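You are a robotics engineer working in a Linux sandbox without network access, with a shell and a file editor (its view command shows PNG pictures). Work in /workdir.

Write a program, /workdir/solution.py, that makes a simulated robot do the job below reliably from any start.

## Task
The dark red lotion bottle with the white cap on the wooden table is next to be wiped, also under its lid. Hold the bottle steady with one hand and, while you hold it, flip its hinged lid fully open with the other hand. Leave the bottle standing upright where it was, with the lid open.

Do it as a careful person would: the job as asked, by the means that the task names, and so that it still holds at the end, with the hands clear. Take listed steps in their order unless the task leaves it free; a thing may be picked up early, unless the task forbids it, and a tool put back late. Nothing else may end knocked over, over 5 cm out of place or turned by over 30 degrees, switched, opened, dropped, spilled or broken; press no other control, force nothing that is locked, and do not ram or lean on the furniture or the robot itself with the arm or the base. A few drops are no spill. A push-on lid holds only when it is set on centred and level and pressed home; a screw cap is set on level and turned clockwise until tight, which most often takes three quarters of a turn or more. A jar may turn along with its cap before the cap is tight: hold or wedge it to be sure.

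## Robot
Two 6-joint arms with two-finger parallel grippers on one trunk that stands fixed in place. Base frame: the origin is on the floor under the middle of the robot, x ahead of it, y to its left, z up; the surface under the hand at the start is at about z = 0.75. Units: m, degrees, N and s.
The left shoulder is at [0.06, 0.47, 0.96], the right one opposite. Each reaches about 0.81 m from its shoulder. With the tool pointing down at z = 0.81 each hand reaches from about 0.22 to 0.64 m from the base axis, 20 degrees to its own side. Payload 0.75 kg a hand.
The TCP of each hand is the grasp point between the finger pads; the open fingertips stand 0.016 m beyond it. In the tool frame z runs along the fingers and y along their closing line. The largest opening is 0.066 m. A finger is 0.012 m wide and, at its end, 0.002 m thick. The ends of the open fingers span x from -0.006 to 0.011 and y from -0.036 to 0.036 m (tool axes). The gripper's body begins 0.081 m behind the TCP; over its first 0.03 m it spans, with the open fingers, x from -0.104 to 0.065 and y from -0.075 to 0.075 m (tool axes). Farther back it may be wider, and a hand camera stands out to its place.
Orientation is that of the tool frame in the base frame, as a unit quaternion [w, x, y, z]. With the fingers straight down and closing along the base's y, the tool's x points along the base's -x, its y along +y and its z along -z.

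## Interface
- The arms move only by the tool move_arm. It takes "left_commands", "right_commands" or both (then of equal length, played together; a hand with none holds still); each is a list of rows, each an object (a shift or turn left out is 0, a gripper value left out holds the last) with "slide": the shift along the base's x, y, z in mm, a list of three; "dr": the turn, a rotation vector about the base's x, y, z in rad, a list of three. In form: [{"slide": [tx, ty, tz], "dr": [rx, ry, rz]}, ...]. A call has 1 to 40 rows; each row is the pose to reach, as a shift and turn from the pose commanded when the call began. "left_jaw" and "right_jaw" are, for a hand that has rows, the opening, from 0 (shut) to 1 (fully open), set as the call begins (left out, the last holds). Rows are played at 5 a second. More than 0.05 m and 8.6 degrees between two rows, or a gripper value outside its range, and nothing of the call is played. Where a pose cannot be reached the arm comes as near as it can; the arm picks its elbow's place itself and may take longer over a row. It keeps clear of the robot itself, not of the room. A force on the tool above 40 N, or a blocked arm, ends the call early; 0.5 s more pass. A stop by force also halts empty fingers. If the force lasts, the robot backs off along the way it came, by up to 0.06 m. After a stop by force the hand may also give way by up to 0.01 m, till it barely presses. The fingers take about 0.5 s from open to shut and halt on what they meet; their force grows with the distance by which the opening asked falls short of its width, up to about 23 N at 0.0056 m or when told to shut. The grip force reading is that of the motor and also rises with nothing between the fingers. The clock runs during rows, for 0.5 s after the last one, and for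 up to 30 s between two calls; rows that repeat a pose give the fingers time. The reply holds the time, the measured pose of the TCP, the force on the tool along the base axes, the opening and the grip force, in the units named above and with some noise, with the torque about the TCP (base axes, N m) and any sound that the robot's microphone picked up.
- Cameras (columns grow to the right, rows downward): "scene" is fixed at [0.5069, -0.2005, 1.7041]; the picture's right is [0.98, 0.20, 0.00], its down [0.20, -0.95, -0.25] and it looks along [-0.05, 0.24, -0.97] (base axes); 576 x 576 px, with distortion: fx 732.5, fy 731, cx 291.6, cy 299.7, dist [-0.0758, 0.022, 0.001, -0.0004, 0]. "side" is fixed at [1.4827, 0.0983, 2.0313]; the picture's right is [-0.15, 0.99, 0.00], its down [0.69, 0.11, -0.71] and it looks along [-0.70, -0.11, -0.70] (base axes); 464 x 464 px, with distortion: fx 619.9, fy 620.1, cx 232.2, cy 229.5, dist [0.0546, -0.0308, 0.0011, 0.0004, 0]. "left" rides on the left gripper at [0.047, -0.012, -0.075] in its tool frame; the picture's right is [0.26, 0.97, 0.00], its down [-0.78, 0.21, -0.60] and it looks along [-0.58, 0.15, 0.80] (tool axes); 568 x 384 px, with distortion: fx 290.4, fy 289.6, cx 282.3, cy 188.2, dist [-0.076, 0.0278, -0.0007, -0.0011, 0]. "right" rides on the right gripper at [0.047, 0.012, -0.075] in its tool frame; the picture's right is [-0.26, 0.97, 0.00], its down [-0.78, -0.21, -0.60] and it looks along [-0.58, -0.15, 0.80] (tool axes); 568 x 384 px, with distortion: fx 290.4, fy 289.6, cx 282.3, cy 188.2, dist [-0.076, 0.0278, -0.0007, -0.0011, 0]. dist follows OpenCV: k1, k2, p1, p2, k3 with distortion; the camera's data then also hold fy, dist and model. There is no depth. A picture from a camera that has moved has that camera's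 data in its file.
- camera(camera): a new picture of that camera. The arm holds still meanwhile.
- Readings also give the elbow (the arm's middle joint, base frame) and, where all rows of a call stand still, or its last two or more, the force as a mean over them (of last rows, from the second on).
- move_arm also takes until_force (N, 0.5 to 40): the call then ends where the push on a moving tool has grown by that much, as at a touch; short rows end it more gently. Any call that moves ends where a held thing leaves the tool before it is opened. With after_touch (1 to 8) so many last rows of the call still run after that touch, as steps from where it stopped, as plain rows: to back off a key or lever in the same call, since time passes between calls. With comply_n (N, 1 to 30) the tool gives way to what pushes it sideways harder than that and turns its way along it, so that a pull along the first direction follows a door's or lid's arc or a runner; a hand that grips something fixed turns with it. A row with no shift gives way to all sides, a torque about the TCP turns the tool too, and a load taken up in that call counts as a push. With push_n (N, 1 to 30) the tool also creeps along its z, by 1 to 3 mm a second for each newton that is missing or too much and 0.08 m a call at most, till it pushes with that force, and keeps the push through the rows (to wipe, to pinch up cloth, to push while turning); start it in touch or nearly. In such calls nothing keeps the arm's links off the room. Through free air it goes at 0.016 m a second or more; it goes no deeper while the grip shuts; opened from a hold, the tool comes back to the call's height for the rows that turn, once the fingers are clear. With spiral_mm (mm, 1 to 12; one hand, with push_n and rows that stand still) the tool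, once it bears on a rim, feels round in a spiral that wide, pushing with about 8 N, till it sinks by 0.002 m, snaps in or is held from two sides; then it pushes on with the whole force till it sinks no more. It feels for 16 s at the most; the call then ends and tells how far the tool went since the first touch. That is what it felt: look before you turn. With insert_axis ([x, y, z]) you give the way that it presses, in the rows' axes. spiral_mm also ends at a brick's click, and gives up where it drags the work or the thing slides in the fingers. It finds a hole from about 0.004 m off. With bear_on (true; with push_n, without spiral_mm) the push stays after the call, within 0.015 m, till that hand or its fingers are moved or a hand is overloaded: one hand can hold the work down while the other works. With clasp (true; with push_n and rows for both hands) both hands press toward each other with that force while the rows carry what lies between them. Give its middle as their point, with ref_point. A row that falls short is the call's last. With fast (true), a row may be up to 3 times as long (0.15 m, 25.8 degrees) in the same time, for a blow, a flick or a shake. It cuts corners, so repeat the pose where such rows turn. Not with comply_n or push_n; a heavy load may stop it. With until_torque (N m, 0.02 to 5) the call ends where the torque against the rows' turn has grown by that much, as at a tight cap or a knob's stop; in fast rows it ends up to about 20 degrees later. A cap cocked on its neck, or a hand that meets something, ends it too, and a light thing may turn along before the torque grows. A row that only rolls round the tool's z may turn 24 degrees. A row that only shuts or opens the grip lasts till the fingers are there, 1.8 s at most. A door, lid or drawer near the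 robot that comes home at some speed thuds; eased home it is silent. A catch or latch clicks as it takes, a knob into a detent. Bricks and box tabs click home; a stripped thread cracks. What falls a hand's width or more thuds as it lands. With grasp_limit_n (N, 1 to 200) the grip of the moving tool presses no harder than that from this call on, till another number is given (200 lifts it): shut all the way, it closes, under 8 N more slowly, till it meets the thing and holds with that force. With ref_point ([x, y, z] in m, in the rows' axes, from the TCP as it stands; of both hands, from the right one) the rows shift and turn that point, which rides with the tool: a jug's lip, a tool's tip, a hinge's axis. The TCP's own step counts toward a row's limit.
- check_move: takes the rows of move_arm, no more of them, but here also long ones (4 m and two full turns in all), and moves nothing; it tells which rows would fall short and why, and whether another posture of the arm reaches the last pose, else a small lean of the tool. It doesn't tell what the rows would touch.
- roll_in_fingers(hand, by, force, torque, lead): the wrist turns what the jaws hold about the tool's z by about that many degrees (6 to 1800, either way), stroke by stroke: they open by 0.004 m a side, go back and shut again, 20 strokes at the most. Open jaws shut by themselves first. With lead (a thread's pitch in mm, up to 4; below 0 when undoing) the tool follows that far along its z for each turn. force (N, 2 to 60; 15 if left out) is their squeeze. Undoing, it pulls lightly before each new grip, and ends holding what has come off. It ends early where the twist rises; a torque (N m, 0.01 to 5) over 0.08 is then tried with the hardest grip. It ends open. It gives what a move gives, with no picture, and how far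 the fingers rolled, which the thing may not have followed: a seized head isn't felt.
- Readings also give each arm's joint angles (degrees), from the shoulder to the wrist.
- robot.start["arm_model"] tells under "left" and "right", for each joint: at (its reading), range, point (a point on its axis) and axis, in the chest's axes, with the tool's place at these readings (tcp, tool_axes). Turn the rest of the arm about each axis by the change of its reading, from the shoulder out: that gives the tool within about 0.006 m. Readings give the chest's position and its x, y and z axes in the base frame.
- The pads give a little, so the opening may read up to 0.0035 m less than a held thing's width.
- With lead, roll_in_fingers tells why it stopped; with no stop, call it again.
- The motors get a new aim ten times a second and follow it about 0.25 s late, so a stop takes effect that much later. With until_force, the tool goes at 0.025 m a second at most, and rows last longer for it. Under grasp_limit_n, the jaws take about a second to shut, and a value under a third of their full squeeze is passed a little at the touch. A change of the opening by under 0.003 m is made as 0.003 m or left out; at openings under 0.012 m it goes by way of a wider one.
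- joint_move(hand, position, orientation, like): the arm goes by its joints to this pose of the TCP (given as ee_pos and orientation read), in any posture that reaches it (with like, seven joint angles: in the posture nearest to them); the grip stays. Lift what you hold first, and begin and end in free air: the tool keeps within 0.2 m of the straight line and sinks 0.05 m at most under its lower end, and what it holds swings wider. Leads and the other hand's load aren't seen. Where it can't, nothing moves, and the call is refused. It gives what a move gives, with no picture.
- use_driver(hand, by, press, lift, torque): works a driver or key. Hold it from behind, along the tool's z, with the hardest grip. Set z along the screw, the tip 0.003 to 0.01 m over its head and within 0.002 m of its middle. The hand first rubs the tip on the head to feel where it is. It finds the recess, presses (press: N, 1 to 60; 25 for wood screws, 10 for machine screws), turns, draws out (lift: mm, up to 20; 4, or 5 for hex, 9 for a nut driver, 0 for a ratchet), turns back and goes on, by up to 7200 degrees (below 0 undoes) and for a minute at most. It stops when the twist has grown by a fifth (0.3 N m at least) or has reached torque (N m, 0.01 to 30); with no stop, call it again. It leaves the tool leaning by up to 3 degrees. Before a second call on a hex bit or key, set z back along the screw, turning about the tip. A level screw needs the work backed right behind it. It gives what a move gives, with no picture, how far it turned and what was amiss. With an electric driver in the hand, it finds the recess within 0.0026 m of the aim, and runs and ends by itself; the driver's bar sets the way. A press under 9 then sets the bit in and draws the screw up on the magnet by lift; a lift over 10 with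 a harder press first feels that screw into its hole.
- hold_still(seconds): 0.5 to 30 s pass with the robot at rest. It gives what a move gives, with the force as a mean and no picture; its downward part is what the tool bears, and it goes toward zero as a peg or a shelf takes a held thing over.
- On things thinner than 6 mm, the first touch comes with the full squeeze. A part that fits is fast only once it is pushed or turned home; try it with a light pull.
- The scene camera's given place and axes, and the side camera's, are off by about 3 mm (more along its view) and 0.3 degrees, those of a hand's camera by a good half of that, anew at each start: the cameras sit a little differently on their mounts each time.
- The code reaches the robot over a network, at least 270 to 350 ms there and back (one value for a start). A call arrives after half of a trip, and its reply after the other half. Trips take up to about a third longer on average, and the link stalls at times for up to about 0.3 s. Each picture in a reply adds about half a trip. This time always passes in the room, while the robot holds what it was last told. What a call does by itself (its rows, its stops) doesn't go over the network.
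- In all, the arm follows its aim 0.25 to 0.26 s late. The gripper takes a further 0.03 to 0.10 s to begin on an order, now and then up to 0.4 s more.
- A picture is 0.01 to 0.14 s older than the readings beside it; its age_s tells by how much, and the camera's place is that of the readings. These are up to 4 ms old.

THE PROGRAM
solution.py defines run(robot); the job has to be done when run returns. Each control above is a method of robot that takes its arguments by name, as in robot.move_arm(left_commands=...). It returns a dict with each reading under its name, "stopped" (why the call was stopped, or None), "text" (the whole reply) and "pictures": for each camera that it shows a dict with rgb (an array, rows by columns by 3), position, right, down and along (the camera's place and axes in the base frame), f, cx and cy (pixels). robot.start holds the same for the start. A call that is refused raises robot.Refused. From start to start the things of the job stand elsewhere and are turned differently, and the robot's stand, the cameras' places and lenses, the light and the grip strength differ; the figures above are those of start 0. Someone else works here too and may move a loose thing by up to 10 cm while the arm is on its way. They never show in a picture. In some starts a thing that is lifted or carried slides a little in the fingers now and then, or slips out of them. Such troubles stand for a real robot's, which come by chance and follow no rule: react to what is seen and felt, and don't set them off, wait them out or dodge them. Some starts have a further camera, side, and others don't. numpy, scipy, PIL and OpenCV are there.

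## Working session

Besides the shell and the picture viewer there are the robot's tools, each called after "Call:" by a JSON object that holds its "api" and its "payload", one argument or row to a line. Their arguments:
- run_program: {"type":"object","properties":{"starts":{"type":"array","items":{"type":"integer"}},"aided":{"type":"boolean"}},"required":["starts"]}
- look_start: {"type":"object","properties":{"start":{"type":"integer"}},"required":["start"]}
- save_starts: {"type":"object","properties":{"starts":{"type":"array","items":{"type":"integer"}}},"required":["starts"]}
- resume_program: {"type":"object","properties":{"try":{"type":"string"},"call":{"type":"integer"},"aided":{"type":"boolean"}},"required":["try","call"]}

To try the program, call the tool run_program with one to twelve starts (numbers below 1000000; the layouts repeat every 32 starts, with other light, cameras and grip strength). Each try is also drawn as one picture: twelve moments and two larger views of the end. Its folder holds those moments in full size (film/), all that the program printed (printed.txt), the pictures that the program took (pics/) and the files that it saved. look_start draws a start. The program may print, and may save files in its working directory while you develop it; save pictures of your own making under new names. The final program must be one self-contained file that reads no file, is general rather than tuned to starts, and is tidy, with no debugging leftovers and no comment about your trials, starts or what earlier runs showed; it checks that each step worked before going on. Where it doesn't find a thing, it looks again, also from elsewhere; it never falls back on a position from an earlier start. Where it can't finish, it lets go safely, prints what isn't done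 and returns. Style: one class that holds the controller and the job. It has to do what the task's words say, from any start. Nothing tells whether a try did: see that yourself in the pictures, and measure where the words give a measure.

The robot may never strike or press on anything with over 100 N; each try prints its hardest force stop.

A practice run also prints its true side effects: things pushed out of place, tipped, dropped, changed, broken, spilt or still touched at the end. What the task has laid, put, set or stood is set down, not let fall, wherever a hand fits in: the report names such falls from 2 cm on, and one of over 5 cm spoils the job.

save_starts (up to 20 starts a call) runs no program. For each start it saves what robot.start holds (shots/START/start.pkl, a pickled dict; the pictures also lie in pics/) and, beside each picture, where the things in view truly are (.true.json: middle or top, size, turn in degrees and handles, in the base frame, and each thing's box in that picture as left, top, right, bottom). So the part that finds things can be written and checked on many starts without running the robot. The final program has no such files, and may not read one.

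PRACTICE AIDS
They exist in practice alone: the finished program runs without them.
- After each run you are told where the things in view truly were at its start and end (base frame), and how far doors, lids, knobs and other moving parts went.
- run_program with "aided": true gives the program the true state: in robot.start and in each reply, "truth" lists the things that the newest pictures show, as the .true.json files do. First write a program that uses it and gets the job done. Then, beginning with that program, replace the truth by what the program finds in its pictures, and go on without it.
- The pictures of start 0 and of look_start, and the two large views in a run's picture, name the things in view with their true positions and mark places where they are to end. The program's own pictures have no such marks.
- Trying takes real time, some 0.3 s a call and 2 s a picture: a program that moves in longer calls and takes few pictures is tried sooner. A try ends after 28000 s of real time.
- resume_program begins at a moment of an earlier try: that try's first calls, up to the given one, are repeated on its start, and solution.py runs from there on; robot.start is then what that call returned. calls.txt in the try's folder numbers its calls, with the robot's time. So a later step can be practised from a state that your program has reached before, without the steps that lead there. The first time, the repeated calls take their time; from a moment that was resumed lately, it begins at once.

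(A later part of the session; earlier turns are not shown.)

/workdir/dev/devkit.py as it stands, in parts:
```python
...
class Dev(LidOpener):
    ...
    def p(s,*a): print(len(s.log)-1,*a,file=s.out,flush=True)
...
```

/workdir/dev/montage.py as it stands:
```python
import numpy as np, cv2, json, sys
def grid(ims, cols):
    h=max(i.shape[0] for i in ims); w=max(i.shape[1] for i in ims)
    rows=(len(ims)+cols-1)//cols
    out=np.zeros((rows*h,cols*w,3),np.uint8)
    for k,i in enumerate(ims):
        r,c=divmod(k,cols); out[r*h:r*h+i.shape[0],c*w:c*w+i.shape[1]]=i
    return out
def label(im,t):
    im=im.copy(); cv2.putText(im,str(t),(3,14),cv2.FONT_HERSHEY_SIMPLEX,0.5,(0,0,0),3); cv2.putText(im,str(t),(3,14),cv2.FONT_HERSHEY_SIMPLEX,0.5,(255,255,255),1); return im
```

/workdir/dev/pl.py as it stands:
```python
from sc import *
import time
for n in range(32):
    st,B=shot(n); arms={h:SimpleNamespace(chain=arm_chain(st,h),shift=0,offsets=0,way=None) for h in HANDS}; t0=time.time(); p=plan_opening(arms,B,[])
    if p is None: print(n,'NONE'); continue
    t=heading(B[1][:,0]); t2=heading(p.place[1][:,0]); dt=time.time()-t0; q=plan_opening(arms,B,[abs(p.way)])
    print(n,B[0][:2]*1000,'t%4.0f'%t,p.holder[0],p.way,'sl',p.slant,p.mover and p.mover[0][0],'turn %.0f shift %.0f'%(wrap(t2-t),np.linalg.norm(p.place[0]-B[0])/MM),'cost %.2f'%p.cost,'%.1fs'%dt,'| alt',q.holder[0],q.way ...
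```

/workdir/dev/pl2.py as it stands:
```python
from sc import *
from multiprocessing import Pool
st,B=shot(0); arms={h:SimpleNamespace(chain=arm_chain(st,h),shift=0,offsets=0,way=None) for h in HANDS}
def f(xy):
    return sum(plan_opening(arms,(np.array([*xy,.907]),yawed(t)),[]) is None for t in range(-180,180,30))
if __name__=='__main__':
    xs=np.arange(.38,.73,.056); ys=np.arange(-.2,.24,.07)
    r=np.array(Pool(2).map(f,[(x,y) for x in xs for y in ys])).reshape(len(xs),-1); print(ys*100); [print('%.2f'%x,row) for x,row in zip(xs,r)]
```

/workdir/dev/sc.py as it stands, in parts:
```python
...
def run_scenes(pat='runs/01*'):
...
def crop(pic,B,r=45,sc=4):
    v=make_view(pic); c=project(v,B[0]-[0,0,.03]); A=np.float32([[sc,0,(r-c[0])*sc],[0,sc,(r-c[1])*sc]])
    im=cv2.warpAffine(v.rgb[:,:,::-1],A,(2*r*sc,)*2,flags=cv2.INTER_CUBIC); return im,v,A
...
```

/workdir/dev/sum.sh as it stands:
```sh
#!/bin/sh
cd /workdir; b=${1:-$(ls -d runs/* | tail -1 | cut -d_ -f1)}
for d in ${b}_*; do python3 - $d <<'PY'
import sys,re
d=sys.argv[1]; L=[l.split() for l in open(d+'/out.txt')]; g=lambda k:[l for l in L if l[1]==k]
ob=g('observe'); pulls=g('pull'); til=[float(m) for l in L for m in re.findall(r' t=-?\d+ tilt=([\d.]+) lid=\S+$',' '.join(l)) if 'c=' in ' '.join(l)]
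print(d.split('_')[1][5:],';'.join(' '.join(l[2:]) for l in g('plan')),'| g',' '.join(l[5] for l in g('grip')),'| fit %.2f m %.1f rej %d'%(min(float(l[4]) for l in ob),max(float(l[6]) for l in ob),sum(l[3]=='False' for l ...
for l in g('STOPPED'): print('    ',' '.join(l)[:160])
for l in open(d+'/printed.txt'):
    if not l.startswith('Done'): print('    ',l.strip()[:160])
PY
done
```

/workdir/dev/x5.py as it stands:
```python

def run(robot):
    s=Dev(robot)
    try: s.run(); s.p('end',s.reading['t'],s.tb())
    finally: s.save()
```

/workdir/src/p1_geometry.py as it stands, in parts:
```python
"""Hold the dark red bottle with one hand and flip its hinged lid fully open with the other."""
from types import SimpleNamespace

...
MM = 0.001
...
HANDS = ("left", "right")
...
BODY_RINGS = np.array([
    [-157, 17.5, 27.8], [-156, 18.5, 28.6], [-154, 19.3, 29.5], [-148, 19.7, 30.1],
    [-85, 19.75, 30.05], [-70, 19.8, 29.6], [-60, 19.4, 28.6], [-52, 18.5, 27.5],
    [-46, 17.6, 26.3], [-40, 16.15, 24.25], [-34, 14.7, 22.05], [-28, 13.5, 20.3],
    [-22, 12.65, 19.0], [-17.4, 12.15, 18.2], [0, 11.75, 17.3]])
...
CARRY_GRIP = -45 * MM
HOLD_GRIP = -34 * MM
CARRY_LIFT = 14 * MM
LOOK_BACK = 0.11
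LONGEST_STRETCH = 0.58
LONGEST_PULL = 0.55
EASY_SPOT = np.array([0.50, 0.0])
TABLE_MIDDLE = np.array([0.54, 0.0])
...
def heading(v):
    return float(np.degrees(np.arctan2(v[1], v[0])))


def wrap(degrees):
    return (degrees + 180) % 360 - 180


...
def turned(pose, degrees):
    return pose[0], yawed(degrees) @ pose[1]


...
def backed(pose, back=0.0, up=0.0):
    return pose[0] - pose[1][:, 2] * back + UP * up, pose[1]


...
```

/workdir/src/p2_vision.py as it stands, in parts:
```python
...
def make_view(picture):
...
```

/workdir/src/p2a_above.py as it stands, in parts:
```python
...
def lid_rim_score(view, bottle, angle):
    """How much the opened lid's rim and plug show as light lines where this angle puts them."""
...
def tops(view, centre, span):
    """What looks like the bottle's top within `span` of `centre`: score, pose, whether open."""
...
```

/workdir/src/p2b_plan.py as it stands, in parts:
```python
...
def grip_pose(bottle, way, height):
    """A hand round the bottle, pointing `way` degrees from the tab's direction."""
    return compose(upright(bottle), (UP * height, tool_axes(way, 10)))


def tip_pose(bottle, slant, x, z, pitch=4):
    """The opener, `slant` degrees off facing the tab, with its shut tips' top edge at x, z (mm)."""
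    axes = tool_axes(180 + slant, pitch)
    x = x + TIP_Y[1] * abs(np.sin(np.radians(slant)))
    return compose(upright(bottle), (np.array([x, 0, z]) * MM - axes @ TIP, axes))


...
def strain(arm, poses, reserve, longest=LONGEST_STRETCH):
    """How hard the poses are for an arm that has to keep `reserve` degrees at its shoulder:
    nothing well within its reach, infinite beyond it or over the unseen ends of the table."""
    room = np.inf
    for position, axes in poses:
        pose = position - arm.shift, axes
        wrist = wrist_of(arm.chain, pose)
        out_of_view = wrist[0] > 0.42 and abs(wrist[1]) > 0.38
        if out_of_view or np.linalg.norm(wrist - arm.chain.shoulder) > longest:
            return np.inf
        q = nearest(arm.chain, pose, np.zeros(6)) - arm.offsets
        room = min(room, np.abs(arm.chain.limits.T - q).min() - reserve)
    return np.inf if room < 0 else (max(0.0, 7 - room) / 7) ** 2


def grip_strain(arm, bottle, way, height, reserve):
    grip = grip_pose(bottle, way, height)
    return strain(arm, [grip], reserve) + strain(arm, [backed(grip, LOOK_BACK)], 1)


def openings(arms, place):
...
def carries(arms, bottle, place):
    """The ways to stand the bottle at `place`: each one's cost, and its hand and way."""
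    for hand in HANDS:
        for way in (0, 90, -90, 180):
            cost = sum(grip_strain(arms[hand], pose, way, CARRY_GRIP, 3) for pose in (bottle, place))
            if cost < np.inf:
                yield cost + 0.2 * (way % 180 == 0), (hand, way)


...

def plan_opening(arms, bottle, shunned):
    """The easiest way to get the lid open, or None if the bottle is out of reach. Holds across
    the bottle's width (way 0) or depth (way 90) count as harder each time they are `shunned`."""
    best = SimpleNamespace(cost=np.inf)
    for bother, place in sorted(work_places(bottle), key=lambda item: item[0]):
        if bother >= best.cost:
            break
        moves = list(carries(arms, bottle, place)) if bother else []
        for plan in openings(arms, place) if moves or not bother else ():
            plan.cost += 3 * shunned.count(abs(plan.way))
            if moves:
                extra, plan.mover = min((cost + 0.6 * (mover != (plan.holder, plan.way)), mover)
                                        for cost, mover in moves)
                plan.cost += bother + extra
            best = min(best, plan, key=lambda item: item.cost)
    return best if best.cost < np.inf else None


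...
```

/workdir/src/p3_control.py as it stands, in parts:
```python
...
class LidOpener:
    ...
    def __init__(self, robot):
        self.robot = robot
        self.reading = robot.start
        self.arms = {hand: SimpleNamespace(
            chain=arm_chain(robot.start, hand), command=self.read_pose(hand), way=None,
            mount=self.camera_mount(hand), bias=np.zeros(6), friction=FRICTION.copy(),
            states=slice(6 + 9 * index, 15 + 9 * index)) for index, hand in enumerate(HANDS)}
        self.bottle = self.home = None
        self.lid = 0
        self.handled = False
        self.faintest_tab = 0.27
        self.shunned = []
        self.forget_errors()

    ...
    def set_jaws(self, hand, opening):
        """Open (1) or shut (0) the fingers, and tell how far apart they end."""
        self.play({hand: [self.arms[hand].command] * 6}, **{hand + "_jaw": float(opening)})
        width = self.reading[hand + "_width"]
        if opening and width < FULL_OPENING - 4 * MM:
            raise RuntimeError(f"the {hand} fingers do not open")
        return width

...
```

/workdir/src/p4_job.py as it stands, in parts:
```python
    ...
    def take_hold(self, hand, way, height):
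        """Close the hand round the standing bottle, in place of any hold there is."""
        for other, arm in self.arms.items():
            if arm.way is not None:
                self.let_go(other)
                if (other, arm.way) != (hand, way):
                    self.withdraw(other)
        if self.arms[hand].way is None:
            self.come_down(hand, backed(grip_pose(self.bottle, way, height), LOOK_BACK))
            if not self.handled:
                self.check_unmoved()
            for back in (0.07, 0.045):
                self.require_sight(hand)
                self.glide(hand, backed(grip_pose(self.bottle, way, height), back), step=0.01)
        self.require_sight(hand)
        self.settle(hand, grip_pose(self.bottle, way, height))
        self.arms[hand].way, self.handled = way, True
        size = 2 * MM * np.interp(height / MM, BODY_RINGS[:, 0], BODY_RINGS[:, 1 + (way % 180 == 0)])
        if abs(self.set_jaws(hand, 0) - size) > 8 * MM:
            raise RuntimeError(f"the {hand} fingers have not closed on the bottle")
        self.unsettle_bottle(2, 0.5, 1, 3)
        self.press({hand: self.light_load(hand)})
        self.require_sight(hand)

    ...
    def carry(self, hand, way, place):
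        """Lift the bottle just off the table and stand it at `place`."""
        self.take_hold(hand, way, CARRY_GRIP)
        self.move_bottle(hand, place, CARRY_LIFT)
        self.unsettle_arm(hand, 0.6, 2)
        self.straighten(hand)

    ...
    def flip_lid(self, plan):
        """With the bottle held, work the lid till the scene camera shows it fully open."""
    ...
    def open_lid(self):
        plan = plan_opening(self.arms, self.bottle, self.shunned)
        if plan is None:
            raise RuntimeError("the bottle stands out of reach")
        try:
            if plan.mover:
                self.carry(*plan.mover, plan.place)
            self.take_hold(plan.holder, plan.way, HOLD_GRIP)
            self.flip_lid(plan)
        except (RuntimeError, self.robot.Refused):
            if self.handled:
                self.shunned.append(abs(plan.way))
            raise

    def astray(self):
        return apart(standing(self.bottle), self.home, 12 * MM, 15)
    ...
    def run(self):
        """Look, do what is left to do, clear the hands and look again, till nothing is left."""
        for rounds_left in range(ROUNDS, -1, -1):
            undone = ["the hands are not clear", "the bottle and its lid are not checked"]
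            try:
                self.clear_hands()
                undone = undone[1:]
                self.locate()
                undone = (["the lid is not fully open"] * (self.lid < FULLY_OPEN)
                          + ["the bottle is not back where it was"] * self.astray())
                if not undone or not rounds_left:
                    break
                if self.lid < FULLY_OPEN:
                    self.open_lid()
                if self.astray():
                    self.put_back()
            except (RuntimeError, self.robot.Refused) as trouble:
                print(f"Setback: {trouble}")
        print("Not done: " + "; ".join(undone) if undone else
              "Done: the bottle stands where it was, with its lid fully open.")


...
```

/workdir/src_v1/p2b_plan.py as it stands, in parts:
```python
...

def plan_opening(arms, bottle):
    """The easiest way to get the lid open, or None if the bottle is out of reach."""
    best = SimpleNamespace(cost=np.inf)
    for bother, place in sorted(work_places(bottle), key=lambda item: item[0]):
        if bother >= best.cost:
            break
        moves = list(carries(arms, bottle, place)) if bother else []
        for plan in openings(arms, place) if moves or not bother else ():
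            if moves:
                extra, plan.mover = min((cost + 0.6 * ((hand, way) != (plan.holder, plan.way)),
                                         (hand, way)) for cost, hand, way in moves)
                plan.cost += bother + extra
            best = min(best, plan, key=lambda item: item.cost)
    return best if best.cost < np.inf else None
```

```bash
cd /workdir && cat > dev/ed.py <<'EOF'
def sub(p,*pairs):
    s=open(p).read()
    for a,b in pairs:
        assert s.count(a)==1,(p,a,s.count(a)); s=s.replace(a,b)
    open(p,'w').write(s)
EOF
PYTHONPATH=dev python3 - <<'EOF'
from ed import sub
sub('src/p2b_plan.py',("wrist[0] > 0.42","wrist[0] > 0.45"),
('''        for way in (0, 90, -90, 180):
            cost = sum(grip_strain(arms[hand], pose, way, CARRY_GRIP, 3) for pose in (bottle, place))
            if cost < np.inf:
                yield cost + 0.2 * (way % 180 == 0), (hand, way)
''','''        for way, cost in CARRY_WAYS.items():
            for pose in (bottle, place):
                if cost < np.inf:
                    cost += grip_strain(arms[hand], pose, way, CARRY_GRIP, 3)
            if cost < np.inf:
                yield cost, (hand, way)
'''),
('''def grip_strain(arm, bottle, way, height, reserve):
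    grip = grip_pose(bottle, way, height)
    return strain(arm, [grip], reserve) + strain(arm, [backed(grip, LOOK_BACK)], 1)
''','''def grip_strain(arm, bottle, way, height, reserve):
    grip = grip_pose(bottle, way, height)
    cost = strain(arm, [grip], reserve)
    return cost + strain(arm, [backed(grip, LOOK_BACK)], 1) if cost < np.inf else cost
'''),
('''def tip_pose(''','''def grip_width(way, height):
    depth, width = (np.interp(height / MM, BODY_RINGS[:, 0], BODY_RINGS[:, k]) for k in (1, 2))
    return 2 * MM * np.hypot(width * np.cos(np.radians(way)), depth * np.sin(np.radians(way)))


def tip_pose('''))
sub('src/p1_geometry.py',('''CARRY_LIFT = 14 * MM
''','''CARRY_LIFT = 14 * MM
# Directions (deg from the tab's) from which a hand can carry the bottle, and how awkward each is.
CARRY_WAYS = {90: 0.0, -90: 0.0, 0: 0.2, 180: 0.2, 15: 0.6, -15: 0.6, 165: 0.6, -165: 0.6,
              30: 1.2, -30: 1.2, 150: 1.2, -150: 1.2}
'''))
sub('src/p4_job.py',('''        size = 2 * MM * np.interp(height / MM, BODY_RINGS[:, 0], BODY_RINGS[:, 1 + (way % 180 == 0)])
        if abs(self.set_jaws(hand, 0) - size) > 8 * MM:
''','''        if abs(self.set_jaws(hand, 0) - grip_width(way, height)) > 8 * MM:
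'''))
EOF
sh dev/mk.sh dev/x5.py; sed -i 's/p.mover and p.mover\[0\]\[0\]/p.mover/' dev/pl.py; python3 dev/pl.py | grep -v None
sed -i 's/xs=np.arange(.38,.73,.056); ys=np.arange(-.2,.24,.07)/xs=np.arange(.58,.70,.025); ys=np.arange(-.2,.24,.07)/; s/range(-180,180,30)/range(-180,180,20)/' dev/pl2.py; time python3 dev/pl2.py
```

```text
0 [612.0 -94.0] t  19 r 0 sl 15 ('right', 0) turn 60 shift 90 cost 2.72 0.6s | alt r -90 3.3
2 [ 495.0   68.0] t  32 r 0 sl 10 ('right', 0) turn 30 shift 0 cost 1.51 0.3s | alt r -90 2.2
5 [ 522.0  131.0] t -94 l 90 sl 0 ('left', 90) turn -20 shift 30 cost 1.18 0.1s | alt l 0 2.0
7 [615.0 -72.0] t  72 r 0 sl 10 ('right', 0) turn 10 shift 90 cost 2.05 0.4s | alt r -90 2.6
14 [525.0 -40.0] t -34 l 0 sl -10 ('left', 0) turn -40 shift 0 cost 1.63 0.3s | alt l 90 2.2
18 [507.0  -1.0] t  38 r 0 sl 5 ('right', 0) turn 40 shift 0 cost 1.56 0.3s | alt r -90 1.9
19 [537.0  -9.0] t -24 l 0 sl -15 ('left', 0) turn -50 shift 0 cost 1.84 0.4s | alt l 90 2.3
22 [ 518.0   45.0] t -45 l 0 sl -5 ('left', 0) turn -40 shift 0 cost 1.59 0.3s | alt l 90 2.0
23 [ 545.0   14.0] t -10 l 0 sl -10 ('left', 0) turn -70 shift 0 cost 2.03 0.4s | alt l 90 2.4
25 [ 528.0   85.0] t -55 l 0 sl -10 ('left', 0) turn -30 shift 30 cost 1.76 0.3s | alt l 90 2.1
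28 [ 547.0  101.0] t -62 l 90 sl 0 ('left', 90) turn -50 shift 30 cost 1.74 0.3s | alt l 0 1.9
30 [615.0 -88.0] t   7 r 0 sl 10 ('right', 0) turn 80 shift 90 cost 2.82 0.4s | alt r -90 3.4
31 [610.0 -96.0] t  93 r -90 sl 0 ('right', -90) turn 20 shift 60 cost 1.50 0.1s | alt r 0 2.5
[-20.0 -13.0  -6.0   1.0   8.0  15.0  22.0]
0.58 [ 0  0  0  0  0  0  0]
0.60 [ 0  0  0  0  0  0  0]
0.63 [ 0  0  0  0  0  0  0]
0.66 [ 0  0  0  2  0  0  0]
0.68 [  0   0   0  18   0   0   0]
real	2m23.308s
user	4m21.199s
sys	0m0.083s
```

```bash
cd /workdir && PYTHONPATH=dev python3 - <<'EOF'
from ed import sub
sub('src/p2b_plan.py',('''def grip_strain(arm, bottle, way, height, reserve):
    grip = grip_pose(bottle, way, height)
    cost = strain(arm, [grip], reserve)
''','''def grip_strain(arm, bottle, way, height, reserve):
    grip = grip_pose(bottle, way, height)
    cost = strain(arm, [grip], reserve) + arm.shunned[abs(way), height]
'''),('''def plan_opening(arms, bottle, shunned):
    """The easiest way to get the lid open, or None if the bottle is out of reach. Holds across
    the bottle's width (way 0) or depth (way 90) count as harder each time they are `shunned`."""
''','''def plan_opening(arms, bottle):
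    """The easiest way to get the lid open, or None if the bottle is out of reach."""
'''),('''            plan.cost += 3 * shunned.count(abs(plan.way))
''',''))
sub('src/p1_geometry.py',('from types import','from collections import Counter\nfrom types import'))
sub('src/p3_control.py',('''        self.shunned = []
''',''),('''        self.arms = {hand: SimpleNamespace(
''','''        self.shunned = Counter()
        self.arms = {hand: SimpleNamespace(
'''),('''            states=slice(6 + 9 * index, 15 + 9 * index)) for index, hand in enumerate(HANDS)}
        self.bottle = self.home = None
''','''            states=slice(6 + 9 * index, 15 + 9 * index), shunned=self.shunned)
            for index, hand in enumerate(HANDS)}
        self.bottle = self.home = self.grip = None
'''))
sub('src/p4_job.py',('''        plan = plan_opening(self.arms, self.bottle, self.shunned)''','''        plan = plan_opening(self.arms, self.bottle)'''),
('''        try:
            if plan.mover:
                self.carry(*plan.mover, plan.place)
            self.take_hold(plan.holder, plan.way, HOLD_GRIP)
            self.flip_lid(plan)
        except (RuntimeError, self.robot.Refused):
            if self.handled:
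                self.shunned.append(abs(plan.way))
            raise
''','''        if plan.mover:
            self.carry(*plan.mover, plan.place)
        self.take_hold(plan.holder, plan.way, HOLD_GRIP)
        self.flip_lid(plan)
'''),('''        if self.arms[hand].way is None:
            self.come_down''','''        self.grip = abs(way), height
        if self.arms[hand].way is None:
            self.come_down'''),
('''                print(f"Setback: {trouble}")
''','''                print(f"Setback: {trouble}")
                self.shunned[self.grip] += 3 if self.handled else 0.5
'''))
EOF
sed -i 's/way=None)/way=None,shunned=Counter())/; s/,B,\[\])/,B)/; s/,\[\]) is None/) is None/; s/; q=plan_opening(arms,B,\[abs(p.way)\])/; q=p/' dev/pl.py dev/pl2.py
sh dev/mk.sh dev/x5.py
```

```text
(no output)
```

Call:
{"api": "run_program", "payload": {
  "starts": [51,52,53,54,56,57,58,59,60,61,63,64],
  "aided": true
}}

```text
start 51: the program ran to its end; ended at 170 s after 79 calls; force stops 0; side effects: none; picture: runs/015_start51/film.png
truly, at the start (base frame, m): dark red bottle middle [0.537, -0.009, 0.83], turned 66.0 degrees; dark red bottle's flip lid middle [0.537, -0.009, 0.912], turned to -0.0 degrees (shut 0.0, open 150.0); dark green bottle middle [0.623, 0.141, 0.77], turned 166.0 degrees; dark green bottle's flip lid middle [0.644, 0.221, 0.77], turned to -0.0 degrees (shut 0.0, open 150.0); small trash bin middle [0.58, -0.5, 0.831], turned -60.0 degrees
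truly, at the end (base frame, m): dark red bottle middle [0.537, -0.007, 0.83], turned 61.0 degrees; dark red bottle's flip lid middle [0.515, 0.005, 0.909], turned to 150.0 degrees (shut 0.0, open 150.0); small trash bin middle [0.58, -0.5, 0.831], turned -60.0 degrees
truly, parts that move: dark red bottle's flip lid turns from 0 (shut) to 150 (open) degrees: -0 at the start, -0 to 150 on the way, 150 at the end; dark green bottle's flip lid turns from 0 (shut) to 150 (open) degrees: -0 at the start, -0 to -0 on the way, -0 at the end; lilac bottle's flip lid turns from 0 (shut) to 150 (open) degrees: -0 at the start, -0 to -0 on the way, -0 at the end; beige bottle's flip lid turns from 0 (shut) to 150 (open) degrees: -0 at the start, -0 to -0 on the way, -0 at the end
Done: the bottle stands where it was, with its lid fully open.

start 52: the program ran to its end; ended at 115 s after 57 calls; force stops 0; side effects: none; picture: runs/015_start52/film.png
truly, at the start (base frame, m): dark red bottle middle [0.525, -0.031, 0.83], turned 14.0 degrees; dark red bottle's flip lid middle [0.525, -0.031, 0.912], turned to -0.0 degrees (shut 0.0, open 150.0)
truly, at the end (base frame, m): dark red bottle middle [0.526, -0.031, 0.83], turned 15.0 degrees; dark red bottle's flip lid middle [0.519, -0.007, 0.909], turned to 150.0 degrees (shut 0.0, open 150.0)
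truly, parts that move: dark red bottle's flip lid turns from 0 (shut) to 150 (open) degrees: -0 at the start, -0 to 150 on the way, 150 at the end; dark green bottle's flip lid turns from 0 (shut) to 150 (open) degrees: -0 at the start, -0 to -0 on the way, -0 at the end; lilac bottle's flip lid turns from 0 (shut) to 150 (open) degrees: -0 at the start, -0 to -0 on the way, -0 at the end; beige bottle's flip lid turns from 0 (shut) to 150 (open) degrees: -0 at the start, -0 to -0 on the way, -0 at the end
Done: the bottle stands where it was, with its lid fully open.

start 53: the program ran to its end; ended at 131 s after 64 calls; force stops 0; side effects: none; picture: runs/015_start53/film.png
truly, at the start (base frame, m): dark red bottle middle [0.507, 0.074, 0.83], turned -11.0 degrees; dark red bottle's flip lid middle [0.507, 0.074, 0.912], turned to -0.0 degrees (shut 0.0, open 150.0)
truly, at the end (base frame, m): dark red bottle middle [0.503, 0.062, 0.83], turned -11.0 degrees; dark red bottle's flip lid middle [0.508, 0.087, 0.909], turned to 150.0 degrees (shut 0.0, open 150.0); small trash bin middle [0.58, -0.5, 0.831], turned -60.0 degrees
truly, parts that move: dark red bottle's flip lid turns from 0 (shut) to 150 (open) degrees: -0 at the start, -0 to 150 on the way, 150 at the end; dark green bottle's flip lid turns from 0 (shut) to 150 (open) degrees: -0 at the start, -0 to -0 on the way, -0 at the end; lilac bottle's flip lid turns from 0 (shut) to 150 (open) degrees: -0 at the start, -0 to -0 on the way, -0 at the end
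Done: the bottle stands where it was, with its lid fully open.

start 54: the program ran to its end; ended at 190 s after 90 calls; force stops 0; side effects: none; picture: runs/015_start54/film.png
truly, at the start (base frame, m): dark red bottle middle [0.518, 0.045, 0.83], turned 45.0 degrees; dark red bottle's flip lid middle [0.518, 0.045, 0.912], turned to -0.0 degrees (shut 0.0, open 150.0)
truly, at the end (base frame, m): dark red bottle middle [0.52, 0.041, 0.83], turned 42.0 degrees; dark red bottle's flip lid middle [0.503, 0.059, 0.909], turned to 150.0 degrees (shut 0.0, open 150.0); small trash bin middle [0.58, -0.5, 0.831], turned -60.0 degrees
truly, parts that move: dark red bottle's flip lid turns from 0 (shut) to 150 (open) degrees: -0 at the start, -0 to 150 on the way, 150 at the end; dark green bottle's flip lid turns from 0 (shut) to 150 (open) degrees: -0 at the start, -0 to -0 on the way, -0 at the end; lilac bottle's flip lid turns from 0 (shut) to 150 (open) degrees: -0 at the start, -0 to -0 on the way, -0 at the end; beige bottle's flip lid turns from 0 (shut) to 150 (open) degrees: -0 at the start, -0 to -0 on the way, -0 at the end
Done: the bottle stands where it was, with its lid fully open.

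start 56: the program ran to its end; ended at 123 s after 57 calls; force stops 0; side effects: none; picture: runs/015_start56/film.png
truly, at the start (base frame, m): dark red bottle middle [0.54, 0.055, 0.83], turned -98.0 degrees; dark red bottle's flip lid middle [0.54, 0.055, 0.912], turned to -0.0 degrees (shut 0.0, open 150.0)
truly, at the end (base frame, m): dark red bottle middle [0.541, 0.058, 0.83], turned -98.0 degrees; dark red bottle's flip lid middle [0.566, 0.055, 0.909], turned to 150.0 degrees (shut 0.0, open 150.0)
truly, parts that move: dark red bottle's flip lid turns from 0 (shut) to 150 (open) degrees: -0 at the start, -0 to 150 on the way, 150 at the end; dark green bottle's flip lid turns from 0 (shut) to 150 (open) degrees: -0 at the start, -0 to -0 on the way, -0 at the end; lilac bottle's flip lid turns from 0 (shut) to 150 (open) degrees: -0 at the start, -0 to -0 on the way, -0 at the end
Done: the bottle stands where it was, with its lid fully open.

start 57: the program ran to its end; ended at 259 s after 121 calls; force stops 0; side effects: none; picture: runs/015_start57/film.png
truly, at the start (base frame, m): dark red bottle middle [0.528, 0.085, 0.83], turned 35.0 degrees; dark red bottle's flip lid middle [0.528, 0.085, 0.912], turned to -0.0 degrees (shut 0.0, open 150.0)
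truly, at the end (base frame, m): dark red bottle middle [0.528, 0.085, 0.83], turned 30.0 degrees; dark red bottle's flip lid middle [0.516, 0.107, 0.909], turned to 150.0 degrees (shut 0.0, open 150.0)
truly, parts that move: dark red bottle's flip lid turns from 0 (shut) to 150 (open) degrees: -0 at the start, -0 to 150 on the way, 150 at the end; dark green bottle's flip lid turns from 0 (shut) to 150 (open) degrees: -0 at the start, -0 to -0 on the way, -0 at the end; lilac bottle's flip lid turns from 0 (shut) to 150 (open) degrees: -0 at the start, -0 to -0 on the way, -0 at the end
Setback: it found no way there; nothing moved
Done: the bottle stands where it was, with its lid fully open.

start 58: the program ran to its end; ended at 166 s after 77 calls; force stops 0; side effects: none; picture: runs/015_start58/film.png
truly, at the start (base frame, m): dark red bottle middle [0.463, 0.093, 0.83], turned -84.0 degrees; dark red bottle's flip lid middle [0.463, 0.093, 0.912], turned to -0.0 degrees (shut 0.0, open 150.0); dark green bottle middle [0.623, 0.141, 0.77], turned 166.0 degrees; dark green bottle's flip lid middle [0.644, 0.221, 0.77], turned to -0.0 degrees (shut 0.0, open 150.0)
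truly, at the end (base frame, m): dark red bottle middle [0.465, 0.095, 0.83], turned -86.0 degrees; dark red bottle's flip lid middle [0.49, 0.097, 0.909], turned to 150.0 degrees (shut 0.0, open 150.0); small trash bin middle [0.58, -0.5, 0.831], turned -60.0 degrees
truly, parts that move: dark red bottle's flip lid turns from 0 (shut) to 150 (open) degrees: -0 at the start, -0 to 150 on the way, 150 at the end; dark green bottle's flip lid turns from 0 (shut) to 150 (open) degrees: -0 at the start, -0 to -0 on the way, -0 at the end; lilac bottle's flip lid turns from 0 (shut) to 150 (open) degrees: -0 at the start, -0 to -0 on the way, -0 at the end
Setback: the lid does not go fully open
Done: the bottle stands where it was, with its lid fully open.

start 59: the program ran to its end; ended at 120 s after 55 calls; force stops 0; side effects: none; picture: runs/015_start59/film.png
truly, at the start (base frame, m): dark red bottle middle [0.526, -0.017, 0.83], turned 145.0 degrees; dark red bottle's flip lid middle [0.526, -0.017, 0.912], turned to -0.0 degrees (shut 0.0, open 150.0)
truly, at the end (base frame, m): dark red bottle middle [0.527, -0.017, 0.83], turned 145.0 degrees; dark red bottle's flip lid middle [0.513, -0.037, 0.909], turned to 150.0 degrees (shut 0.0, open 150.0)
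truly, parts that move: dark red bottle's flip lid turns from 0 (shut) to 150 (open) degrees: -0 at the start, -0 to 150 on the way, 150 at the end; dark green bottle's flip lid turns from 0 (shut) to 150 (open) degrees: -0 at the start, -0 to -0 on the way, -0 at the end; lilac bottle's flip lid turns from 0 (shut) to 150 (open) degrees: -0 at the start, -0 to -0 on the way, -0 at the end
Done: the bottle stands where it was, with its lid fully open.

start 60: the program ran to its end; ended at 172 s after 82 calls; force stops 0; side effects: none; picture: runs/015_start60/film.png
truly, at the start (base frame, m): dark red bottle middle [0.547, 0.101, 0.83], turned 28.0 degrees; dark red bottle's flip lid middle [0.547, 0.101, 0.912], turned to -0.0 degrees (shut 0.0, open 150.0)
truly, at the end (base frame, m): dark red bottle middle [0.551, 0.102, 0.83], turned 29.0 degrees; dark red bottle's flip lid middle [0.539, 0.124, 0.909], turned to 150.0 degrees (shut 0.0, open 150.0)
truly, parts that move: dark red bottle's flip lid turns from 0 (shut) to 150 (open) degrees: -0 at the start, -0 to 150 on the way, 150 at the end; dark green bottle's flip lid turns from 0 (shut) to 150 (open) degrees: -0 at the start, -0 to -0 on the way, -0 at the end; lilac bottle's flip lid turns from 0 (shut) to 150 (open) degrees: -0 at the start, -0 to -0 on the way, -0 at the end
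Done: the bottle stands where it was, with its lid fully open.

start 61: the program ran to its end; ended at 249 s after 118 calls; force stops 0; side effects: none; picture: runs/015_start61/film.png
truly, at the start (base frame, m): dark red bottle middle [0.492, -0.069, 0.83], turned -168.0 degrees; dark red bottle's flip lid middle [0.492, -0.069, 0.912], turned to -0.0 degrees (shut 0.0, open 150.0); dark green bottle middle [0.673, 0.141, 0.77], turned 166.0 degrees
truly, at the end (base frame, m): dark red bottle middle [0.499, -0.07, 0.83], turned -165.0 degrees; dark red bottle's flip lid middle [0.505, -0.094, 0.909], turned to 150.0 degrees (shut 0.0, open 150.0)
truly, parts that move: dark red bottle's flip lid turns from 0 (shut) to 150 (open) degrees: -0 at the start, -0 to 150 on the way, 150 at the end; dark green bottle's flip lid turns from 0 (shut) to 150 (open) degrees: -0 at the start, -0 to -0 on the way, -0 at the end; lilac bottle's flip lid turns from 0 (shut) to 150 (open) degrees: -0 at the start, -0 to -0 on the way, -0 at the end
Done: the bottle stands where it was, with its lid fully open.

start 63: the program ran to its end; ended at 167 s after 81 calls; force stops 0; side effects: none; picture: runs/015_start63/film.png
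truly, at the start (base frame, m): dark red bottle middle [0.61, -0.096, 0.83], turned -177.0 degrees; dark red bottle's flip lid middle [0.61, -0.096, 0.912], turned to -0.0 degrees (shut 0.0, open 150.0); dark green bottle middle [0.673, 0.141, 0.77], turned 166.0 degrees
truly, at the end (base frame, m): dark red bottle middle [0.604, -0.097, 0.83], turned -175.0 degrees; dark red bottle's flip lid middle [0.606, -0.122, 0.909], turned to 150.0 degrees (shut 0.0, open 150.0)
truly, parts that move: dark red bottle's flip lid turns from 0 (shut) to 150 (open) degrees: -0 at the start, -0 to 150 on the way, 150 at the end; dark green bottle's flip lid turns from 0 (shut) to 150 (open) degrees: -0 at the start, -0 to -0 on the way, -0 at the end; lilac bottle's flip lid turns from 0 (shut) to 150 (open) degrees: -0 at the start, -0 to -0 on the way, -0 at the end; beige bottle's flip lid turns from 0 (shut) to 150 (open) degrees: -0 at the start, -0 to -0 on the way, -0 at the end
Done: the bottle stands where it was, with its lid fully open.

start 64: the program ran to its end; ended at 175 s after 80 calls; force stops 0; side effects: none; picture: runs/015_start64/film.png
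truly, at the start (base frame, m): dark red bottle middle [0.612, -0.094, 0.83], turned 109.0 degrees; dark red bottle's flip lid middle [0.612, -0.094, 0.912], turned to -0.0 degrees (shut 0.0, open 150.0)
truly, at the end (base frame, m): dark red bottle middle [0.613, -0.092, 0.83], turned 114.0 degrees; dark red bottle's flip lid middle [0.59, -0.102, 0.909], turned to 150.0 degrees (shut 0.0, open 150.0)
truly, parts that move: dark red bottle's flip lid turns from 0 (shut) to 150 (open) degrees: -0 at the start, -0 to 150 on the way, 150 at the end; dark green bottle's flip lid turns from 0 (shut) to 150 (open) degrees: -0 at the start, -0 to -0 on the way, -0 at the end; lilac bottle's flip lid turns from 0 (shut) to 150 (open) degrees: -0 at the start, -0 to -0 on the way, -0 at the end; beige bottle's flip lid turns from 0 (shut) to 150 (open) degrees: -0 at the start, -0 to -0 on the way, -0 at the end
Done: the bottle stands where it was, with its lid fully open.
```

```bash
cd /workdir && sh dev/sum.sh; L(){ grep -E "$2" runs/015_start$1/out.txt | sed 's/  */ /g; s/\[ /[/g' | cut -c1-${3:-170}; echo; }; L 57 'STOP|locate|grip|moved' ; L 58 'check_lid|locate|sweep' ; L 61 'grip|locate|moved|RIGH|check|straight|pull (2[1-9]|3)' 200
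```

```text
51 left 0 -15 ('left', 0) | g 28.7 26.2 28.9 | fit 0.58 m 2.2 rej 0 | tab 0.76 | pull 24 | lid 152 150 | tilt 2.0 | moved 2 righted 0 locates 2 | t 169.7
52 left 0 -5 None | g 33.0 | fit 0.66 m 2.3 rej 0 | tab 0.81 | pull 24 | lid 136 148 | tilt 1.0 | moved 0 righted 0 locates 2 | t 114.1
53 left 90 0 None | g 30.9 | fit 0.54 m 1.9 rej 0 | tab 0.94 | pull 30 | lid 150 150 | tilt 4.0 | moved 0 righted 1 locates 2 | t 130.8
54 left 0 -10 ('left', 0) | g 33.5 32.3 33.6 | fit 0.63 m 3.1 rej 0 | tab 0.61 | pull 24 | lid 146 90 148 | tilt 2.0 | moved 2 righted 0 locates 2 | t 189.0
56 left 90 20 None | g 32.5 | fit 0.65 m 1.6 rej 0 | tab 0.91 | pull 24 | lid 136 146 | tilt 2.0 | moved 0 righted 0 locates 2 | t 122.2
57 left 0 -10 ('left', 0);left 90 0 ('left', 90) | g 32.7 32.6 32.3 33.1 32.6 | fit 0.56 m 2.5 rej 0 | tab 1.03 | pull 24 | lid 140 158 | tilt 4.0 | moved 3 righted 0 locates 3 | t 257.8
     27 STOPPED joint_move Refused('it found no way there; nothing moved')
     Setback: it found no way there; nothing moved
58 left 90 10 None | g 32.9 | fit 0.52 m 1.7 rej 0 | tab 0.89 | pull 18 | lid 90 90 90 90 | tilt 3.0 | moved 0 righted 1 locates 2 | t 165.4
     Setback: the lid does not go fully open
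59 right 0 35 None | g 21.5 | fit 0.64 m 1.9 rej 0 | tab 0.85 | pull 21 | lid 120 148 | tilt 0.0 | moved 0 righted 0 locates 2 | t 118.8
60 left 90 0 ('left', 90) | g 33.3 32.6 33.3 | fit 0.56 m 2.1 rej 0 | tab 1.04 | pull 27 | lid 142 150 | tilt 5.0 | moved 2 righted 1 locates 2 | t 171.0
61 right -90 0 None;right -90 0 None | g 32.7 33.0 33.0 | fit 0.54 m 3.3 rej 0 | tab 0.33 | pull 30 | lid 144 148 148 | tilt 6.0 | moved 1 righted 1 locates 3 | t 248.2
63 right -90 0 ('right', -90) | g 32.7 32.9 33.1 | fit 0.51 m 2.7 rej 0 | tab 0.35 | pull 18 | lid 90 160 | tilt 2.0 | moved 2 righted 0 locates 2 | t 166.8
64 right 0 15 ('right', 0) | g 33.1 33.0 33.3 | fit 0.70 m 1.7 rej 0 | tab 0.58 | pull 27 | lid 138 148 | tilt 3.0 | moved 2 righted 0 locates 2 | t 173.9
3 locate est [530.0 90.0 830.0] t=-56 tilt=0.0 lid=0 home [530.0 90.0 907.0] -56 | c=[0.528, 0.085, 0.83] t=-55 tilt=0 lid=-0.0
15 grip left 0 0.0524 32.7 [0.9 0.1 -43.7] est [530.4 90.0 829.9] t=-54 tilt=0.4 lid=0 c=[0.528, 0.085, 0.83] t=-55 tilt=0 lid=-0.0
17 moved left est [520.0 61.0 830.0] t=-86 tilt=0.0 lid=0 c=[0.518, 0.058, 0.83] t=-87 tilt=1 lid=-0.0
26 grip left 0 0.0473 32.6 [-0.0 -0.1 -33.1] est [519.9 60.4 830.0] t=-86 tilt=0.5 lid=0 c=[0.517, 0.057, 0.83] t=-87 tilt=0 lid=-0.0
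27 STOPPED joint_move Refused('it found no way there; nothing moved')
34 locate est [519.7 62.3 830.0] t=-86 tilt=0.0 lid=0 home [530.0 90.0 907.0] -56 | c=[0.517, 0.057, 0.83] t=-87 tilt=0 lid=-0.0
46 grip left 90 0.0354 32.3 [0.5 -1.0 -46.4] est [519.9 62.9 830.3] t=-87 tilt=0.5 lid=0 c=[0.517, 0.057, 0.83] t=-87 tilt=0 lid=-0.0
48 moved left est [520.7 62.1 830.0] t=-96 tilt=0.0 lid=0 c=[0.518, 0.057, 0.83] t=-96 tilt=1 lid=-0.0
60 grip left 90 0.0316 33.1 [0.3 -0.7 -34.4] est [521.4 61.5 829.9] t=-96 tilt=0.3 lid=0 c=[0.518, 0.056, 0.83] t=-96 tilt=1 lid=-0.0
111 grip left 0 0.053 32.6 [0.1 0.1 -44.9] est [517.8 52.6 830.0] t=-91 tilt=0.1 lid=158 c=[0.514, 0.049, 0.83] t=-95 tilt=0 lid=150.0
113 moved left est [531.0 89.7 830.0] t=-56 tilt=0.0 lid=158 c=[0.528, 0.086, 0.83] t=-60 tilt=0 lid=150.0
121 locate est [530.3 90.3 830.0] t=-62 tilt=0.0 lid=146 home [530.0 90.0 907.0] -56 | c=[0.528, 0.085, 0.83] t=-60 tilt=0 lid=150.0

3 locate est [462.0 96.7 830.0] t=-174 tilt=0.0 lid=0 home [462.0 96.7 907.0] -174 | c=[0.463, 0.093, 0.83] t=-174 tilt=0 lid=-0.0
33 check_lid 90 c=[0.466, 0.091, 0.831] t=-175 tilt=3 lid=110.6
39 sweep tip [-38.8 -0.8 22.4] [-6.5, -13.4, 2.6] lead 12 holder [0.4 3.5 -33.8] [-0.4, 1.5, 4.5] 0.0317 c=[0.466, 0.091, 0.831] t=-175 tilt=3 lid=150.0
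44 check_lid 90 c=[0.466, 0.091, 0.831] t=-175 tilt=3 lid=150.0
52 sweep tip [-39.4 1.2 22.3] [-6.5, -17.0, 3.6] lead 12 holder [0.6 3.4 -34.4] [-1.1, -0.3, 3.2] 0.0317 c=[0.466, 0.095, 0.83] t=-175 tilt=1 lid=150.0
57 check_lid 90 c=[0.466, 0.095, 0.83] t=-175 tilt=1 lid=150.0
63 sweep tip [-40.1 1.0 20.3] [-10.8, -19.0, 4.4] lead 14 holder [0.9 3.3 -33.3] [-0.8, -0.4, 3.3] 0.0317 c=[0.467, 0.095, 0.83] t=-175 tilt=1 lid=150.0
68 check_lid 90 c=[0.467, 0.095, 0.83] t=-175 tilt=1 lid=150.0
77 locate est [464.0 99.0 830.0] t=-174 tilt=0.0 lid=148 home [462.0 96.7 907.0] -174 | c=[0.465, 0.095, 0.83] t=-176 tilt=0 lid=150.0

3 locate est [491.7 -73.7 830.0] t=104 tilt=0.0 lid=0 home [491.7 -73.7 907.0] 104 | c=[0.492, -0.069, 0.83] t=102 tilt=0 lid=-0.0
18 grip right -90 0.0313 32.7 [1.6 0.3 -36.0] est [491.2 -73.4 830.3] t=98 tilt=2.1 lid=0 c=[0.492, -0.071, 0.83] t=102 tilt=1 lid=-0.0
34 pull 21 tip [9.5 0.1 2.0] [1.98, -1.39, -15.78] lead 66 holder [2.9 1.0 -35.2] [-0.63, 1.33, 16.55] 0.0313 c=[0.489, -0.067, 0.831] t=101 tilt=6 lid=0.5
35 pull 24 tip [9.6 0.3 2.0] [4.99, -4.25, -19.95] lead 74 holder [2.9 1.2 -35.4] [-3.22, -4.25, 20.1] 0.0313 c=[0.489, -0.066, 0.831] t=101 tilt=6 lid=0.5
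36 pull 27 tip [10.0 0.6 2.3] [3.74, -3.33, -22.09] lead 81 holder [3.1 1.2 -35.7] [0.48, 2.14, 21.17] 0.0313 c=[0.489, -0.066, 0.831] t=100 tilt=6 lid=1.0
37 pull 30 tip [7.5 -2.4 57.3] [0.65, -0.08, -9.49] lead 36 holder [4.3 2.2 -36.8] [-1.03, -0.77, 24.09] 0.0313 c=[0.487, -0.065, 0.831] t=99 tilt=5 lid=138.8
42 check_lid 144 c=[0.487, -0.065, 0.831] t=99 tilt=5 lid=138.9
45 RIGHTED right est [476.6 -61.2 830.0] t=98 tilt=0.0 lid=144 c=[0.481, -0.058, 0.831] t=98 tilt=2 lid=138.9
45 straight est [476.6 -61.2 830.0] t=98 tilt=0.0 lid=144 c=[0.481, -0.058, 0.831] t=98 tilt=2 lid=138.9
55 check_lid 148 c=[0.48, -0.058, 0.831] t=98 tilt=2 lid=150.0
56 straight est [477.8 -59.7 830.9] t=99 tilt=1.5 lid=148 c=[0.48, -0.058, 0.831] t=98 tilt=2 lid=150.0
69 grip right -90 0.0346 33.0 [1.2 -0.3 -45.6] est [479.3 -60.9 829.9] t=95 tilt=2.0 lid=148 c=[0.482, -0.059, 0.83] t=98 tilt=0 lid=150.0
71 moved right est [492.5 -72.0 830.0] t=104 tilt=0.0 lid=148 c=[0.5, -0.069, 0.83] t=105 tilt=1 lid=150.0
72 straight est [494.5 -69.3 830.0] t=102 tilt=1.4 lid=148 c=[0.5, -0.069, 0.83] t=105 tilt=1 lid=150.0
79 locate est [498.3 -75.0 830.0] t=108 tilt=0.0 lid=90 home [491.7 -73.7 907.0] 104 | c=[0.499, -0.07, 0.83] t=105 tilt=0 lid=150.0
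94 grip right -90 0.0313 33.0 [1.0 -0.1 -34.0] est [498.5 -74.1 830.1] t=104 tilt=1.5 lid=90 c=[0.499, -0.071, 0.83] t=105 tilt=1 lid=150.0
108 check_lid 148 c=[0.499, -0.071, 0.83] t=105 tilt=1 lid=150.0
109 straight est [498.9 -74.0 830.1] t=104 tilt=2.0 lid=148 c=[0.499, -0.071, 0.83] t=105 tilt=1 lid=150.0
118 locate est [498.3 -74.7 830.0] t=106 tilt=0.0 lid=146 home [491.7 -73.7 907.0] 104 | c=[0.499, -0.07, 0.83] t=105 tilt=0 lid=150.0
```

```bash
cd /workdir && grep -H observe runs/015_*/out.txt | awk '$5<0.6' | sed 's/  */ /g; s/\[ /[/g; s/runs.015_start//; s/.out.txt//; s/off.*|//' | cut -c1-130 | head -20; cat > dev/t3.py <<'EOF'
from sc import *
ims=[]
for run,i,n,pic,B,lid in run_scenes('runs/01[45]*'):
    if lid is None or lid<145: continue
    v=make_view(pic); T=list(tops(v,B[0],.05)); 
    if not T: print(run,i,'no top'); ims.append(label(crop(pic,B,45,3)[0],f'{run[-2:]}:{i} none')); continue
    sc,pose,op=max(T,key=lambda t:t[0]); pose=max([pose,turned(pose,180)],key=lambda p:p[1][:,0]@B[1][:,0])
    s,a=max((lid_rim_score(v,pose,a),a) for a in range(90,166,2))
    print(run[-2:],i,'%.2f %.2f %d yawerr %.0f;'%(sc,s,a,wrap(heading(pose[1][:,0])-heading(B[1][:,0]))),end=' ')
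    if s<.36: ims.append(label(crop(pic,B,45,3)[0],f'{run[-2:]}:{i} {s:.2f} {a}'))
cv2.imwrite('v/a.png',grid(ims,5))
log=pickle.load(open('runs/015_start57/log.pkl','rb')); print(); print(log[27][1],log[26][2]['right_joint angles'],log[26][2]['left_ee_pos'])
EOF
python3 dev/t3.py
```

```text
51:72 observe l True 0.58 m 0.6 gap [0.7 -0.3 0.0] [-0.1 0.6 -2.0]  c=[0.538, -0.008, 0.83] t=-29 tilt=1 lid=150.0
53:43 observe r True 0.54 m 0.8 gap [-0.3 0.8 0.7] [-0.1 -0.0 0.1]  c=[0.504, 0.068, 0.831] t=-100 tilt=4 lid=150.0
57:83 observe r True 0.56 m 0.7 gap [-0.8 0.6 -0.0] [-0.0 0.0 0.4]  c=[0.516, 0.054, 0.831] t=-95 tilt=3 lid=138.0
58:35 observe r True 0.52 m 1.0 gap [0.3 -1.3 0.4] [0.2 0.2 -0.2]  c=[0.466, 0.091, 0.831] t=-175 tilt=3 lid=110.6
60:52 observe r True 0.56 m 2.1 gap [0.9 1.0 0.3] [0.5 1.1 0.9]  c=[0.53, 0.065, 0.83] t=-108 tilt=1 lid=137.9
61:46 observe l True 0.54 m 1.4 gap [1.0 0.6 1.3] [0.1 -0.4 0.3]  c=[0.481, -0.058, 0.831] t=98 tilt=2 lid=138.9
63:49 observe l True 0.51 m 0.6 gap [0.6 -0.0 0.2] [0.0 -0.3 -0.2]  c=[0.563, -0.057, 0.83] t=112 tilt=1 lid=110.7
47 40 0.84 0.73 146 yawerr 1; 47 51 0.84 0.69 148 yawerr 1; 47 72 0.85 0.82 150 yawerr -1; 50 56 0.85 0.70 154 yawerr -1; 50 78 0.85 0.69 148 yawerr 0; 55 64 0.89 0.80 152 yawerr 0; 55 85 0.86 0.41 146 yawerr -2; 62 58 0.87 0.57 146 yawerr -1; 62 82 0.85 0.56 146 yawerr -1; 62 85 0.85 0.56 146 yawerr -1; 62 104 0.86 0.69 148 yawerr 0; 51 46 0.78 0.63 150 yawerr 1; 51 57 0.79 0.64 150 yawerr 0; 51 79 0.82 0.68 150 yawerr 1; 52 47 0.88 0.67 148 yawerr 1; 52 57 0.85 0.78 148 yawerr -1; 53 41 0.88 0.72 150 yawerr 0; 53 52 0.88 0.57 148 yawerr 0; 53 64 0.86 0.70 146 yawerr -1; 54 58 0.86 0.21 146 yawerr 4; 54 69 0.86 0.11 124 yawerr 4; 54 90 0.86 0.66 150 yawerr 0; 56 47 0.87 0.72 148 yawerr 0; 56 57 0.87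 0.75 146 yawerr 0; 57 92 0.87 0.70 150 yawerr 1; 57 121 0.87 0.70 146 yawerr -2; 58 44 0.88 0.10 90 yawerr 3; 58 57 0.88 0.09 90 yawerr 3; 58 68 0.89 0.12 90 yawerr 3; 58 77 0.87 0.52 148 yawerr 2; 59 45 0.86 0.76 148 yawerr -1; 59 55 0.84 0.72 148 yawerr -1; 60 61 0.88 0.72 150 yawerr -2; 60 82 0.86 0.70 152 yawerr -1; 61 55 0.87 0.08 164 yawerr 4; 61 79 0.85 0.23 164 yawerr 3; 61 82 0.86 0.21 148 yawerr 3; 61 108 0.88 0.52 148 yawerr 3; 61 118 0.85 0.58 146 yawerr 1; 63 58 0.82 0.49 164 yawerr -2; 63 81 0.80 0.57 156 yawerr -1; 64 59 0.82 0.41 148 yawerr 3; 64 80 0.82 0.47 146 yawerr 2; Traceback (most recent call last):
  File "/workdir/dev/t3.py", line 12, in <module>
    log=pickle.load(open('runs/015_start57/log.pkl','rb')); print(); print(log[27][1],log[26][2]['right_joint angles'],log[26][2]['left_ee_pos'])
                                                                                      ~~~~~~~~~~^^^^^^^^^^^^^^^^^^^^^^
KeyError: 'right_joint angles'
```

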